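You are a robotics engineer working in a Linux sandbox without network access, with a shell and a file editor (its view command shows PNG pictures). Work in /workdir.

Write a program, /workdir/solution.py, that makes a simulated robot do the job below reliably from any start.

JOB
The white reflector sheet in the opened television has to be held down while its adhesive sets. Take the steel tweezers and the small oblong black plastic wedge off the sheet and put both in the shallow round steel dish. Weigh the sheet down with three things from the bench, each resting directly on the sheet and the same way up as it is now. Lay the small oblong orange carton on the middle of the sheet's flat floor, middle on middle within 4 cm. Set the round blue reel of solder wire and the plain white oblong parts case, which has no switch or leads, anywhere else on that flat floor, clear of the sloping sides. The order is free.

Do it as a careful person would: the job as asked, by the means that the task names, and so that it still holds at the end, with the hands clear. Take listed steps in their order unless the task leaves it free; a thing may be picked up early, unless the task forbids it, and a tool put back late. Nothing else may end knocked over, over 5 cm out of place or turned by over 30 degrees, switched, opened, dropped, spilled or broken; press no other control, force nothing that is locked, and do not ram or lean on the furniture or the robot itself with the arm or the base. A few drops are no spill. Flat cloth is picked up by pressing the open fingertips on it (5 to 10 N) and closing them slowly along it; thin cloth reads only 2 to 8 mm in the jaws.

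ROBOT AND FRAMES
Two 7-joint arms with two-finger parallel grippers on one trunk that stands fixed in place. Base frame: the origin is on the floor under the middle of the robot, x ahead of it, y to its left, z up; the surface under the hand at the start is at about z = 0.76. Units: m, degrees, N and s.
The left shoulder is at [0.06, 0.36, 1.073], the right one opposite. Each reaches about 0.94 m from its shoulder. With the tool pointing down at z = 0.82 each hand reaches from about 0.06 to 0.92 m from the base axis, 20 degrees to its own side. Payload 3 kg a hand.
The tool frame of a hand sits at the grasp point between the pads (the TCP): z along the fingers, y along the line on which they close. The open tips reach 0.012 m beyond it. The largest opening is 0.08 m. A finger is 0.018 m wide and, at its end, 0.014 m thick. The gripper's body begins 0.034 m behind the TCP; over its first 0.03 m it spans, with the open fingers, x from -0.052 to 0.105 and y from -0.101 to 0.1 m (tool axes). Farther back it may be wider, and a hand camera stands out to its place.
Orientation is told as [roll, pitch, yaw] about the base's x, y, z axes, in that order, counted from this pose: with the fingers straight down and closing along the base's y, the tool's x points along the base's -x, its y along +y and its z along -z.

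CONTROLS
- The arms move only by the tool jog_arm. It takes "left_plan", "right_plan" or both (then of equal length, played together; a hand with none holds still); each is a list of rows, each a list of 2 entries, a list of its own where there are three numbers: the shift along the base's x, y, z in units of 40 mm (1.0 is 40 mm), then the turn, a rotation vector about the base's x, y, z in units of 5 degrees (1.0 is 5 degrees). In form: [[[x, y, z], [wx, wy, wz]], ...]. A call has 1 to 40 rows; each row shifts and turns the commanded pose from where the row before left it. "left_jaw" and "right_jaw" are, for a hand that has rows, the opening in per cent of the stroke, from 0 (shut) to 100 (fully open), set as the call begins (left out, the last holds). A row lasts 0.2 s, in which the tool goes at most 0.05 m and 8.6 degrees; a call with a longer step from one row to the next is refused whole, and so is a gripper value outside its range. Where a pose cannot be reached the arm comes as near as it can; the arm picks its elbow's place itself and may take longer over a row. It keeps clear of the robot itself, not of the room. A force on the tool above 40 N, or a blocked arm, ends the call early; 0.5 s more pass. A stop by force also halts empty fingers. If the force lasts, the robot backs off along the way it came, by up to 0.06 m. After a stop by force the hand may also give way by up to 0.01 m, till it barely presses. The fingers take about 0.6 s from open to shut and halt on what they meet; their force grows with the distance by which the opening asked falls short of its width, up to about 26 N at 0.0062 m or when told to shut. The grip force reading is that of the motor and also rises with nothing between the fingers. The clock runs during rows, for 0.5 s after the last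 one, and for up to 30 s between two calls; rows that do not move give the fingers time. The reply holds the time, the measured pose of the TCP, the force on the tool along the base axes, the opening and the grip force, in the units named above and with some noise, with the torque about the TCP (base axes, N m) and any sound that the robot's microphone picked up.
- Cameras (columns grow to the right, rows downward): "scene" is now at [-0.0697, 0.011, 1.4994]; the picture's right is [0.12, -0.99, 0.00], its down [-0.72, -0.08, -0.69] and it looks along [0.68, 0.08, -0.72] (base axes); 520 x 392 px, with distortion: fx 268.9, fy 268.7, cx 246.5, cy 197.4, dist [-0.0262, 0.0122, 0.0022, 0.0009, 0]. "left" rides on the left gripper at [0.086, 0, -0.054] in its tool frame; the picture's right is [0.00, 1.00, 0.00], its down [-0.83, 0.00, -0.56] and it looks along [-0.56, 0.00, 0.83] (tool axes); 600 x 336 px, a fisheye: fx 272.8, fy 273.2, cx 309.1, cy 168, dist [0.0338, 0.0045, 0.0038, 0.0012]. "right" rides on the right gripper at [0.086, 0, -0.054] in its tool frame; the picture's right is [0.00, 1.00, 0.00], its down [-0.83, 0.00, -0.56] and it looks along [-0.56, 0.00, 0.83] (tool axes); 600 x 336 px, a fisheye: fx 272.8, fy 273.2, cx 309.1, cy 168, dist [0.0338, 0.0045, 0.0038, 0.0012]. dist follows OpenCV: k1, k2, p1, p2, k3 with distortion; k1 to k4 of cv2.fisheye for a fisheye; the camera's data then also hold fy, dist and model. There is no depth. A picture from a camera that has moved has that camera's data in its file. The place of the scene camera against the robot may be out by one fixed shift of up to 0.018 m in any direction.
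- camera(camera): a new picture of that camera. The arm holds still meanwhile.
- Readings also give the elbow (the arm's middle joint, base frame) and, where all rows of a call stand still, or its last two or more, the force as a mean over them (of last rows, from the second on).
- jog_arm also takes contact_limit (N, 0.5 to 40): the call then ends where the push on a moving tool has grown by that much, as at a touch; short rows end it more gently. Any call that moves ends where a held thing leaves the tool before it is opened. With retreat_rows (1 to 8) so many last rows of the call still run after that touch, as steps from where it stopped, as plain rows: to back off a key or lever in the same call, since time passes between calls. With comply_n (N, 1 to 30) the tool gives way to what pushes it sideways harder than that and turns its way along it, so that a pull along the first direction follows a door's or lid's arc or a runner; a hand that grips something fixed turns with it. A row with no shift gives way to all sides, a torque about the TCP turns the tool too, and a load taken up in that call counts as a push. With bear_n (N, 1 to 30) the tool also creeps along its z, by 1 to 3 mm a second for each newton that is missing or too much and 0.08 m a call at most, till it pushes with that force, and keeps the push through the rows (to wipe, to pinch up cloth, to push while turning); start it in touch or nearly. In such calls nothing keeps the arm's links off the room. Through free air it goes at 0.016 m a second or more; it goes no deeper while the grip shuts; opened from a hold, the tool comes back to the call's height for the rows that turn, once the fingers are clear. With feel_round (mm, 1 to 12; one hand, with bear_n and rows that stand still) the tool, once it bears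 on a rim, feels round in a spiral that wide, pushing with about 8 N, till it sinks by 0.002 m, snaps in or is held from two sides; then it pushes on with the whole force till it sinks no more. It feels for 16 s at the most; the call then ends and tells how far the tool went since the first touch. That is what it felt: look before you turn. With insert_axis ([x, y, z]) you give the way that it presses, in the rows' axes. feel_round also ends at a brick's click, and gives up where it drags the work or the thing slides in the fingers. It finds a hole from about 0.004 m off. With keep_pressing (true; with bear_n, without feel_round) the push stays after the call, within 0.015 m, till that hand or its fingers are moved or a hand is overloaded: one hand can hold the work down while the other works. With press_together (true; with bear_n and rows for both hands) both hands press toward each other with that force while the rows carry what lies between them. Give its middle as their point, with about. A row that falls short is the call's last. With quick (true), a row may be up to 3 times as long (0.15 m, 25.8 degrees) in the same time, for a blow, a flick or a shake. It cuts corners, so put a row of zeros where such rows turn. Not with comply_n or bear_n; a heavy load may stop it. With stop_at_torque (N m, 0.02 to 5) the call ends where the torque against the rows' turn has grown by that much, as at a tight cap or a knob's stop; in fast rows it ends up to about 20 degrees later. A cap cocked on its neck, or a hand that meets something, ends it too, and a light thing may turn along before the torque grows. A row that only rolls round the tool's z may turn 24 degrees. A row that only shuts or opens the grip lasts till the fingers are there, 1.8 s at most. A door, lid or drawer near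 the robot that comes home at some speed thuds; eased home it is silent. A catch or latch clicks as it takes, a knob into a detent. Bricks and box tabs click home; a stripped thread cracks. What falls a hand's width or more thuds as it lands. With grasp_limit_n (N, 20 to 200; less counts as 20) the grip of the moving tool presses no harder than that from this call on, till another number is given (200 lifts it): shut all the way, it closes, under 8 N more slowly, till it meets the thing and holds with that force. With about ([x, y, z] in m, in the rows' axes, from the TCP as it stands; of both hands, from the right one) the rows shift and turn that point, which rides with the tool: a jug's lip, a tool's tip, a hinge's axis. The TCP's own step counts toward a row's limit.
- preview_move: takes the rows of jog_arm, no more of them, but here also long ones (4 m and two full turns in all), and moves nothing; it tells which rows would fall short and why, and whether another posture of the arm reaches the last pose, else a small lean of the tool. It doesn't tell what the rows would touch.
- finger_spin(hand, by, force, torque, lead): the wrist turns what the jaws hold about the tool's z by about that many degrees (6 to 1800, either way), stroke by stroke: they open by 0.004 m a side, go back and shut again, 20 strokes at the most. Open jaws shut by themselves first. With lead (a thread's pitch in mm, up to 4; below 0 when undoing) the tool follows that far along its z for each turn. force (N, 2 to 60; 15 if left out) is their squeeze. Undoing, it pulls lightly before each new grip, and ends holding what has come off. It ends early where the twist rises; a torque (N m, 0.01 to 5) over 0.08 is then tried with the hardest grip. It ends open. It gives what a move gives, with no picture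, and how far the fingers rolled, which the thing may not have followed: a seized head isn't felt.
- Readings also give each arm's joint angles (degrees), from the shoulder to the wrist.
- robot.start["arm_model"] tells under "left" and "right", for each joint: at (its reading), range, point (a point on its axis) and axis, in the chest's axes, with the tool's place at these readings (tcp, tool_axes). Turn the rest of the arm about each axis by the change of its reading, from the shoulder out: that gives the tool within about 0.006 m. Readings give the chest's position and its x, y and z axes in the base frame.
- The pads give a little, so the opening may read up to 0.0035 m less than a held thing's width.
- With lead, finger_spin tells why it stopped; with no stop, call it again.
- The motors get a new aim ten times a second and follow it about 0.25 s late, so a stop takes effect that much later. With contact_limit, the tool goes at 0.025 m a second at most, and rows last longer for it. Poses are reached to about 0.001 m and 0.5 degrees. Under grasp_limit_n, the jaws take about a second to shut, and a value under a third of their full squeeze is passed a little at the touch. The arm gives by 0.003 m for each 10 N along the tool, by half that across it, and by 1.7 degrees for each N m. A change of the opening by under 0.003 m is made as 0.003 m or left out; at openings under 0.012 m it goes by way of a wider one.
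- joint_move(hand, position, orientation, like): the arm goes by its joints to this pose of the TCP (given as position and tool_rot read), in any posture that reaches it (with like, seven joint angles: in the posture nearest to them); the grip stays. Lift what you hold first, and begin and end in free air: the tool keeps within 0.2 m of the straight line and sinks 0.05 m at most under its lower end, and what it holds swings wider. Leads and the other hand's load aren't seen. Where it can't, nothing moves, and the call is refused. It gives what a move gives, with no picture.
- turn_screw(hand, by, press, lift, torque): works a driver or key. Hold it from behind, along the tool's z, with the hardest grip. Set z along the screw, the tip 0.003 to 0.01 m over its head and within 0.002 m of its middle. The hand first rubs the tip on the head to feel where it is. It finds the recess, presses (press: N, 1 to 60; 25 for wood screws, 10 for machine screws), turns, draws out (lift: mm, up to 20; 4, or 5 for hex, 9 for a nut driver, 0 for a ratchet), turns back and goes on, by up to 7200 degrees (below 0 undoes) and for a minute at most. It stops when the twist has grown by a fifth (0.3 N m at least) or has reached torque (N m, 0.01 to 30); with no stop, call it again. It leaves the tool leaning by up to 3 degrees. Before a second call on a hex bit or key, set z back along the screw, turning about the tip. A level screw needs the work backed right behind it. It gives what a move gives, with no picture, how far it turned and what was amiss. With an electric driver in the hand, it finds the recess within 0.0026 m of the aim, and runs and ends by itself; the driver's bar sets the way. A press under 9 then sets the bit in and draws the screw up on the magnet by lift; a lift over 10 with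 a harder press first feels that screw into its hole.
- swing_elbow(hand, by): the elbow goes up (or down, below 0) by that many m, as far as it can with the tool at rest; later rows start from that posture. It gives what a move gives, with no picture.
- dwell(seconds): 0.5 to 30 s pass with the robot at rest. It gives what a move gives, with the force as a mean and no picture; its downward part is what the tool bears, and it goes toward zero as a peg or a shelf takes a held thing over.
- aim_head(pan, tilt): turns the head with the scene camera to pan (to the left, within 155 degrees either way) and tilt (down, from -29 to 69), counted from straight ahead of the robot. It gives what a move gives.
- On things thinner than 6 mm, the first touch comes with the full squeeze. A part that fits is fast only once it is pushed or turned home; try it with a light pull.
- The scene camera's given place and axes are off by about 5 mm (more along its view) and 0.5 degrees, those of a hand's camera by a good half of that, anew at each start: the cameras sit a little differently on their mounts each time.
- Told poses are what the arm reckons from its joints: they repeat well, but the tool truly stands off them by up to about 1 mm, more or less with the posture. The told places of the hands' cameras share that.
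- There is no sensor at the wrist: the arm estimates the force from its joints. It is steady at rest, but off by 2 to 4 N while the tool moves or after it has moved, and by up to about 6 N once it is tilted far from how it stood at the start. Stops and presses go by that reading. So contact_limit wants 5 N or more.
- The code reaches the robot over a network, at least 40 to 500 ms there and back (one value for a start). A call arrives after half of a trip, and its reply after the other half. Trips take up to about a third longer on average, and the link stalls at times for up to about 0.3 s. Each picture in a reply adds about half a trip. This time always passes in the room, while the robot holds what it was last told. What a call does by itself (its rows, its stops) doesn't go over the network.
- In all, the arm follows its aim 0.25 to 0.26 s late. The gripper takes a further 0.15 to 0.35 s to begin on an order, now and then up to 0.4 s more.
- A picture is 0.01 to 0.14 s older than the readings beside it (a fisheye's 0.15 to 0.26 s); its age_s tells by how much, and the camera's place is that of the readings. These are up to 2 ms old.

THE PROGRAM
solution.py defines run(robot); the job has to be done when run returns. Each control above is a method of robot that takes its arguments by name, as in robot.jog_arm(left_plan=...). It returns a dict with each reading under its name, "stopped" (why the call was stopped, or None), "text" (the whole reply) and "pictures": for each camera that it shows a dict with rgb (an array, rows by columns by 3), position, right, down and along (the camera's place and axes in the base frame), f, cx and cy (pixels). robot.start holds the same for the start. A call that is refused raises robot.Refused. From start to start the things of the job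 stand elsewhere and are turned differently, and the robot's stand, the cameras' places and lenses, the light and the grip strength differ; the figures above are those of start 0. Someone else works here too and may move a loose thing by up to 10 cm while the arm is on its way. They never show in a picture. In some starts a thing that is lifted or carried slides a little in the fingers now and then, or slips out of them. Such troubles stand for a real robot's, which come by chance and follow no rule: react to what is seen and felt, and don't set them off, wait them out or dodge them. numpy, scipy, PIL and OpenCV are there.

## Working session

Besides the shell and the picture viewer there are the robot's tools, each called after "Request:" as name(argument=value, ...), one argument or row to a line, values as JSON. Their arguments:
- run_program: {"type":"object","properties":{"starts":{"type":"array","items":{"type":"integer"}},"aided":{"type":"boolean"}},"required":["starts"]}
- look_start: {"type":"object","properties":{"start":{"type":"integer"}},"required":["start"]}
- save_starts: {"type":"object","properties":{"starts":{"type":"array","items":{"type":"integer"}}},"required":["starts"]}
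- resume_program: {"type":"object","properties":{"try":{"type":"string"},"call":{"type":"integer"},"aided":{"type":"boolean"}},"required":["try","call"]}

Start 0 reads:
time: 0.0
left_position: [0.6341, 0.2886, 1.0681]
left_tool_rot: [0.0, 0.0, -0.1]
left_ft_force: [0.0, 0.0, 0.0]
left_ft_torque: [0.0, 0.0, 0.0]
left_width: 0.08
left_grip_force: 0.0
left_joint angles: [4.6, 5.4, 2.5, 112.2, -0.3, 62.5, 7.2]
left_elbow: [0.1711, 0.3471, 1.38]
right_position: [0.6251, -0.3036, 1.0897]
right_tool_rot: [-0.1, -0.1, 0.1]
right_ft_force: [0.0, 0.0, 0.0]
right_ft_torque: [0.0, 0.0, 0.0]
right_width: 0.08
right_grip_force: 0.1
right_joint angles: [3.4, 2.7, 2.4, 112.4, -0.2, 64.8, 5.8]
right_elbow: [0.1569, -0.351, 1.385]
chest position: [0.0002, -0.0, 1.0732]
chest axes: [[1.0, -0.0002, 0.0], [0.0002, 1.0, 0.0], [0.0, 0.0, 1.0]]
head pan, tilt: [6.7, 46.4]
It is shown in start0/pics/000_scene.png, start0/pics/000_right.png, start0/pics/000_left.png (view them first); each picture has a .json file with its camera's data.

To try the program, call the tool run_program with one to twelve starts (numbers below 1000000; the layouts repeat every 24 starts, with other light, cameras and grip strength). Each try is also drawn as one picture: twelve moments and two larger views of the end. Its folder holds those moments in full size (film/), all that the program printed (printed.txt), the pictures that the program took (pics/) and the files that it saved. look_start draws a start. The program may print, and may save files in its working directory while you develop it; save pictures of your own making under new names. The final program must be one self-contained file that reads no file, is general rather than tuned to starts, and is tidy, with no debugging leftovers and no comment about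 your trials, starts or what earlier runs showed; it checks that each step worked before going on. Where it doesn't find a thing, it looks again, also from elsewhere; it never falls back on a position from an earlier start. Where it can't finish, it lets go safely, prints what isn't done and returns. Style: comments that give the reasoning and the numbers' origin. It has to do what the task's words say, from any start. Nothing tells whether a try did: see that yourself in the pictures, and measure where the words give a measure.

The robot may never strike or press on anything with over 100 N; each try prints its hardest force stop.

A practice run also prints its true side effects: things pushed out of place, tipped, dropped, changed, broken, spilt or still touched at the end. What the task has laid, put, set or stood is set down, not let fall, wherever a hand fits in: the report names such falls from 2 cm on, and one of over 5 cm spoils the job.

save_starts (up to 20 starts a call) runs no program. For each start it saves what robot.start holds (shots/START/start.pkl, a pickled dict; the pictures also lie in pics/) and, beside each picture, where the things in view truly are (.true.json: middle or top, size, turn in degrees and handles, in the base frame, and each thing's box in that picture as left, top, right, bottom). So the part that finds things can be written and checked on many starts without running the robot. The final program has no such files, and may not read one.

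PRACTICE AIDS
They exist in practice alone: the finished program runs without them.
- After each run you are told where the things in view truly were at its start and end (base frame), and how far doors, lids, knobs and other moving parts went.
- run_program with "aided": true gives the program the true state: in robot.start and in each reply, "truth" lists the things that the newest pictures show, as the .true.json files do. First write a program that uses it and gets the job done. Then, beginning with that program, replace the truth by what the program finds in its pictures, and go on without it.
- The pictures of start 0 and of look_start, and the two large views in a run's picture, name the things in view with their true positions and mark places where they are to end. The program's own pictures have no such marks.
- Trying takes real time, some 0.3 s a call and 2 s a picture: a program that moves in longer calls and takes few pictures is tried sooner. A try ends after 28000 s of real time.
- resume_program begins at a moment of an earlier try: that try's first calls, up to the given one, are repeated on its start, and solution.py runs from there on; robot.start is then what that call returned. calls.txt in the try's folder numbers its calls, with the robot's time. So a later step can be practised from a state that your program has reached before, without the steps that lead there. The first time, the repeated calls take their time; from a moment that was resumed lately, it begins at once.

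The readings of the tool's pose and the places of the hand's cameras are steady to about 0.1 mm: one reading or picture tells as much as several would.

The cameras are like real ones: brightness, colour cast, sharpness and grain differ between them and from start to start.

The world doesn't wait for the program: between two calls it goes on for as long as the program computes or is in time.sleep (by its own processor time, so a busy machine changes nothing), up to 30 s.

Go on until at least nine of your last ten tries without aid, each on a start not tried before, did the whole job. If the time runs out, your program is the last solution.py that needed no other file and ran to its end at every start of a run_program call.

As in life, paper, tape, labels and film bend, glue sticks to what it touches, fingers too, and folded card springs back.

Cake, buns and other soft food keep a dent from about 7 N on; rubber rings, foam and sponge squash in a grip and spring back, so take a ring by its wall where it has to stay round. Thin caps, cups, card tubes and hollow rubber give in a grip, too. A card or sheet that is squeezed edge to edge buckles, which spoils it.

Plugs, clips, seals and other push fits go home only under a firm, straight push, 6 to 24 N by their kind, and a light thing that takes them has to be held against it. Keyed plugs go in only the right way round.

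```bash
cd /workdir; ls -laR . | head -50; cat start0/pics/*.json; nproc; free -g; python3 -c "import cv2, scipy, numpy; print(cv2.__version__, scipy.__version__, numpy.__version__)"; pip list 2>/dev/null
```

```text
.:
total 16
drwxr-xr-x  4 agent agent 4096 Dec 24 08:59 .
drwxr-xr-x 22 root  root  4096 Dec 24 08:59 ..
drwxr-xr-x  2 agent agent 4096 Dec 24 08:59 pics
drwxr-xr-x  3 agent agent 4096 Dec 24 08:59 start0

./pics:
total 8
drwxr-xr-x 2 agent agent 4096 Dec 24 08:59 .
drwxr-xr-x 4 agent agent 4096 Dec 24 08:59 ..

./start0:
total 12
drwxr-xr-x 3 agent agent 4096 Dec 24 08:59 .
drwxr-xr-x 4 agent agent 4096 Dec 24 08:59 ..
drwxr-xr-x 2 agent agent 4096 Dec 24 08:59 pics

./start0/pics:
total 888
drwxr-xr-x 2 agent agent   4096 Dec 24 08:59 .
drwxr-xr-x 3 agent agent   4096 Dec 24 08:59 ..
-rw-r--r-- 1 agent agent    270 Jan  1  1970 000_left.json
-rw-r--r-- 1 agent agent 285552 Jan  1  1970 000_left.png
-rw-r--r-- 1 agent agent    269 Jan  1  1970 000_right.json
-rw-r--r-- 1 agent agent 300257 Jan  1  1970 000_right.png
-rw-r--r-- 1 agent agent    276 Jan  1  1970 000_scene.json
-rw-r--r-- 1 agent agent 297978 Jan  1  1970 000_scene.png
{"position": [0.5482, 0.2892, 1.1235], "right": [0.0006, 1.0, -0.0012], "down": [0.8269, 0.0002, 0.5622], "along": [0.5622, -0.0014, -0.827], "f": 272.8, "cx": 309.1, "cy": 168.0, "fy": 273.2, "dist": [0.0338, 0.0045, 0.0038, 0.0012], "model": "fisheye", "age_s": 0.198}{"position": [0.5384, -0.3034, 1.1451], "right": [-0.002, 1.0, -0.0038], "down": [0.826, 0.0037, 0.5636], "along": [0.5636, -0.002, -0.826], "f": 272.8, "cx": 309.1, "cy": 168.0, "fy": 273.2, "dist": [0.0338, 0.0045, 0.0038, 0.0012], "model": "fisheye", "age_s": 0.172}{"position": [-0.0697, 0.011, 1.4994], "right": [0.1162, -0.9932, 0.0], "down": [-0.7197, -0.0842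, -0.6891], "along": [0.6844, 0.0801, -0.7247], "f": 268.9, "cx": 246.5, "cy": 197.4, "fy": 268.7, "dist": [-0.0262, 0.0122, 0.0022, 0.0009, 0], "model": "radial", "age_s": 0.018}2
               total        used        free      shared  buff/cache   available
Mem:               3           0           3           0           0           3
Swap:              0           0           0
4.12.0 1.16.1 2.3.5
```

View /workdir/start0/pics/000_scene.png

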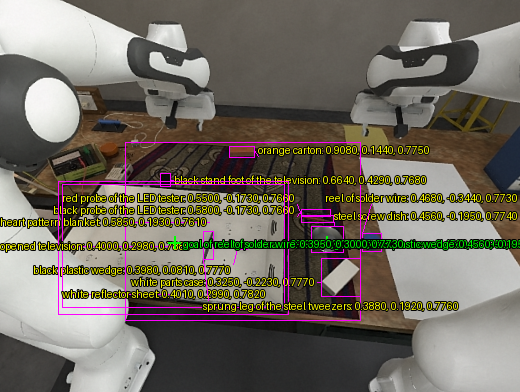

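View /workdir/start0/pics/000_right.png

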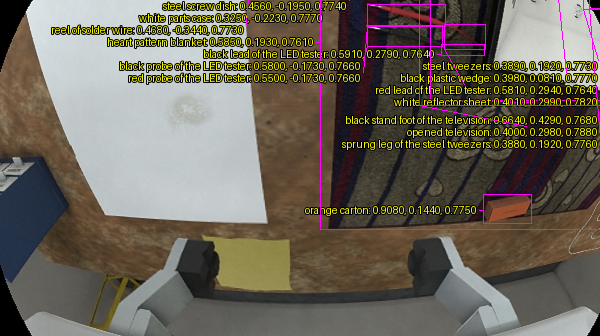

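View /workdir/start0/pics/000_left.png

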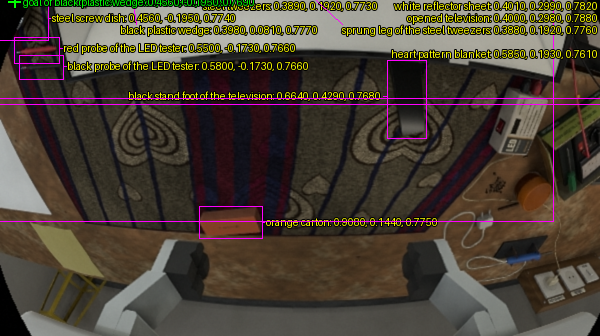

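Request:
save_starts(
  starts=[0,1,2,3,4,5,6,7,8,9,10,11,12,13,14,15,16,17,18,19],
)

```text
shots/0: start.pkl, pics/000_scene.true.json, pics/000_right.true.json, pics/000_left.true.json
shots/1: start.pkl, pics/000_scene.true.json, pics/000_right.true.json, pics/000_left.true.json
shots/2: start.pkl, pics/000_scene.true.json, pics/000_right.true.json, pics/000_left.true.json
shots/3: start.pkl, pics/000_scene.true.json, pics/000_right.true.json, pics/000_left.true.json
shots/4: start.pkl, pics/000_scene.true.json, pics/000_right.true.json, pics/000_left.true.json
shots/5: start.pkl, pics/000_scene.true.json, pics/000_right.true.json, pics/000_left.true.json
shots/6: start.pkl, pics/000_scene.true.json, pics/000_right.true.json, pics/000_left.true.json
shots/7: start.pkl, pics/000_scene.true.json, pics/000_right.true.json, pics/000_left.true.json
shots/8: start.pkl, pics/000_scene.true.json, pics/000_right.true.json, pics/000_left.true.json
shots/9: start.pkl, pics/000_scene.true.json, pics/000_right.true.json, pics/000_left.true.json
shots/10: start.pkl, pics/000_scene.true.json, pics/000_right.true.json, pics/000_left.true.json
shots/11: start.pkl, pics/000_scene.true.json, pics/000_right.true.json, pics/000_left.true.json
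shots/12: start.pkl, pics/000_scene.true.json, pics/000_right.true.json, pics/000_left.true.json
shots/13: start.pkl, pics/000_scene.true.json, pics/000_right.true.json, pics/000_left.true.json
shots/14: start.pkl, pics/000_scene.true.json, pics/000_right.true.json, pics/000_left.true.json
shots/15: start.pkl, pics/000_scene.true.json, pics/000_right.true.json, pics/000_left.true.json
shots/16: start.pkl, pics/000_scene.true.json, pics/000_right.true.json, pics/000_left.true.json
shots/17: start.pkl, pics/000_scene.true.json, pics/000_right.true.json, pics/000_left.true.json
shots/18: start.pkl, pics/000_scene.true.json, pics/000_right.true.json, pics/000_left.true.json
shots/19: start.pkl, pics/000_scene.true.json, pics/000_right.true.json, pics/000_left.true.json
```

```bash
cd /workdir; ls -R shots | head -30; ls pics | head; cat shots/0/pics/*scene.true.json
```

```text
shots:
0
1
10
11
12
13
14
15
16
17
18
19
2
3
4
5
6
7
8
9

shots/0:
pics
start.pkl

shots/0/pics:
000_left.json
000_left.png
000_left.true.json
{"time_s": 0.0, "things": [{"name": "steel tweezers", "centre": [0.389, 0.192, 0.773], "size": [0.125, 0.01, 0.002], "yaw": -4.0, "tilt": 0, "foot_top_z": [0.772, 0.774]}, {"name": "steel screw dish", "centre": [0.456, -0.195, 0.774], "size": [0.104, 0.101, 0.023], "yaw": 179.0, "tilt": 0, "foot_top_z": [0.762, 0.786], "box": [311, 226, 343, 252]}, {"name": "black plastic wedge", "centre": [0.398, 0.081, 0.777], "size": [0.034, 0.01, 0.008], "yaw": -94.0, "tilt": 0, "foot_top_z": [0.773, 0.781], "box": [237, 245, 247, 249]}, {"name": "orange carton", "centre": [0.908, 0.144, 0.775], "size": [0.11, 0.04, 0.026], "yaw": -81.0, "tilt": 0, "foot_top_z": [0.762, 0.788], "box": [229, 146, 254, 157]}, {"name": "backlight pan of the television", "top": [0.395, 0.3, 0.773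], "size": [0.56, 0.14], "yaw": -90.0}, {"name": "white parts case", "centre": [0.325, -0.223, 0.777], "size": [0.118, 0.049, 0.029], "yaw": 136.0, "tilt": 0, "foot_top_z": [0.762, 0.791], "box": [321, 258, 360, 296]}, {"name": "reel of solder wire", "centre": [0.468, -0.344, 0.773], "size": [0.054, 0.054, 0.026], "yaw": -35.0, "tilt": 0, "foot_top_z": [0.76, 0.786], "box": [362, 233, 381, 251]}, {"name": "black lead of the LED tester", "centre": [0.591, 0.279, 0.764], "corners": [[0.625, 0.64, 0.768], [0.6, 0.638, 0.764], [0.588, -0.116, 0.766], [0.588, -0.116, 0.766]], "top_z": 0.772}, {"name": "red lead of the LED tester", "centre": [0.581, 0.294, 0.764], "corners": [[0.626, 0.665, 0.768], [0.589, 0.659, 0.764], [0.558, -0.116, 0.766], [0.558, -0.116, 0.766]], "top_z": 0.772}, {"name": "heart pattern blanket", "centre": [0.585, 0.193, 0.761], "corners": [[0.96, -0.265, 0.761], [0.96, 0.532, 0.761], [0.21, 0.683, 0.761], [0.21, -0.265, 0.761]], "top_z": 0.761, "own_corners": [[0.21, 0.683, 0.761], [0.21, -0.265, 0.761], [0.96, -0.265, 0.761], [0.96, 0.532, 0.761]], "lies_open": 1.0, "box": [125, 142, 360, 320]}, {"name": "black stand foot of the television", "centre": [0.664, 0.429, 0.768], "size": [0.131, 0.045, 0.012], "yaw": -164.0, "tilt": 0, "foot_top_z": [0.762, 0.774], "box": [160, 173, 170, 186]}, {"name": "black probe of the LED tester", "centre": [0.58, -0.173, 0.766], "size": [0.115, 0.01, 0.009], "yaw": -98.0, "tilt": 0, "foot_top_z": [0.761, 0.771], "box": [301, 209, 330, 216]}, {"name": "red probe of the LED tester", "centre": [0.55, -0.173, 0.766], "size": [0.115, 0.01, 0.009], "yaw": -98.0, "tilt": 1, "foot_top_z": [0.761, 0.771], "box": [301, 215, 333, 222]}, {"name": "white reflector sheet", "centre": [0.401, 0.299, 0.782], "corners": [[0.6, -0.05, 0.809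], [0.6, 0.65, 0.809], [0.203, 0.65, 0.809], [0.203, -0.05, 0.809]], "top_z": 0.813, "own_corners": [[0.201, 0.648, 0.809], [0.201, -0.048, 0.809], [0.602, -0.048, 0.808], [0.602, 0.648, 0.808]], "lies_open": 1.0, "box": [62, 184, 284, 307]}, {"name": "opened television", "centre": [0.4, 0.298, 0.788], "size": [0.728, 0.421, 0.051], "yaw": -90.0, "tilt": 0, "foot_top_z": [0.762, 0.814], "box": [58, 181, 288, 314]}, {"name": "sprung leg of the steel tweezers", "centre": [0.388, 0.192, 0.776], "moves": "turns", "axis": [-0.07, -1.0, 0.0], "pivot": [0.34, 0.195, 0.773], "now": 3.4, "shut_open": [0.0, 4.0], "box": [203, 231, 213, 259]}]}
```

Request:
save_starts(
  starts=[20,21,22,23,24,25,26,27,28,29,30,31,32,33,34,35,36,37,38,39],
)

```text
shots/20: start.pkl, pics/000_scene.true.json, pics/000_right.true.json, pics/000_left.true.json
shots/21: start.pkl, pics/000_scene.true.json, pics/000_right.true.json, pics/000_left.true.json
shots/22: start.pkl, pics/000_scene.true.json, pics/000_right.true.json, pics/000_left.true.json
shots/23: start.pkl, pics/000_scene.true.json, pics/000_right.true.json, pics/000_left.true.json
shots/24: start.pkl, pics/000_scene.true.json, pics/000_right.true.json, pics/000_left.true.json
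shots/25: start.pkl, pics/000_scene.true.json, pics/000_right.true.json, pics/000_left.true.json
shots/26: start.pkl, pics/000_scene.true.json, pics/000_right.true.json, pics/000_left.true.json
shots/27: start.pkl, pics/000_scene.true.json, pics/000_right.true.json, pics/000_left.true.json
shots/28: start.pkl, pics/000_scene.true.json, pics/000_right.true.json, pics/000_left.true.json
shots/29: start.pkl, pics/000_scene.true.json, pics/000_right.true.json, pics/000_left.true.json
shots/30: start.pkl, pics/000_scene.true.json, pics/000_right.true.json, pics/000_left.true.json
shots/31: start.pkl, pics/000_scene.true.json, pics/000_right.true.json, pics/000_left.true.json
shots/32: start.pkl, pics/000_scene.true.json, pics/000_right.true.json, pics/000_left.true.json
shots/33: start.pkl, pics/000_scene.true.json, pics/000_right.true.json, pics/000_left.true.json
shots/34: start.pkl, pics/000_scene.true.json, pics/000_right.true.json, pics/000_left.true.json
shots/35: start.pkl, pics/000_scene.true.json, pics/000_right.true.json, pics/000_left.true.json
shots/36: start.pkl, pics/000_scene.true.json, pics/000_right.true.json, pics/000_left.true.json
shots/37: start.pkl, pics/000_scene.true.json, pics/000_right.true.json, pics/000_left.true.json
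shots/38: start.pkl, pics/000_scene.true.json, pics/000_right.true.json, pics/000_left.true.json
shots/39: start.pkl, pics/000_scene.true.json, pics/000_right.true.json, pics/000_left.true.json
```

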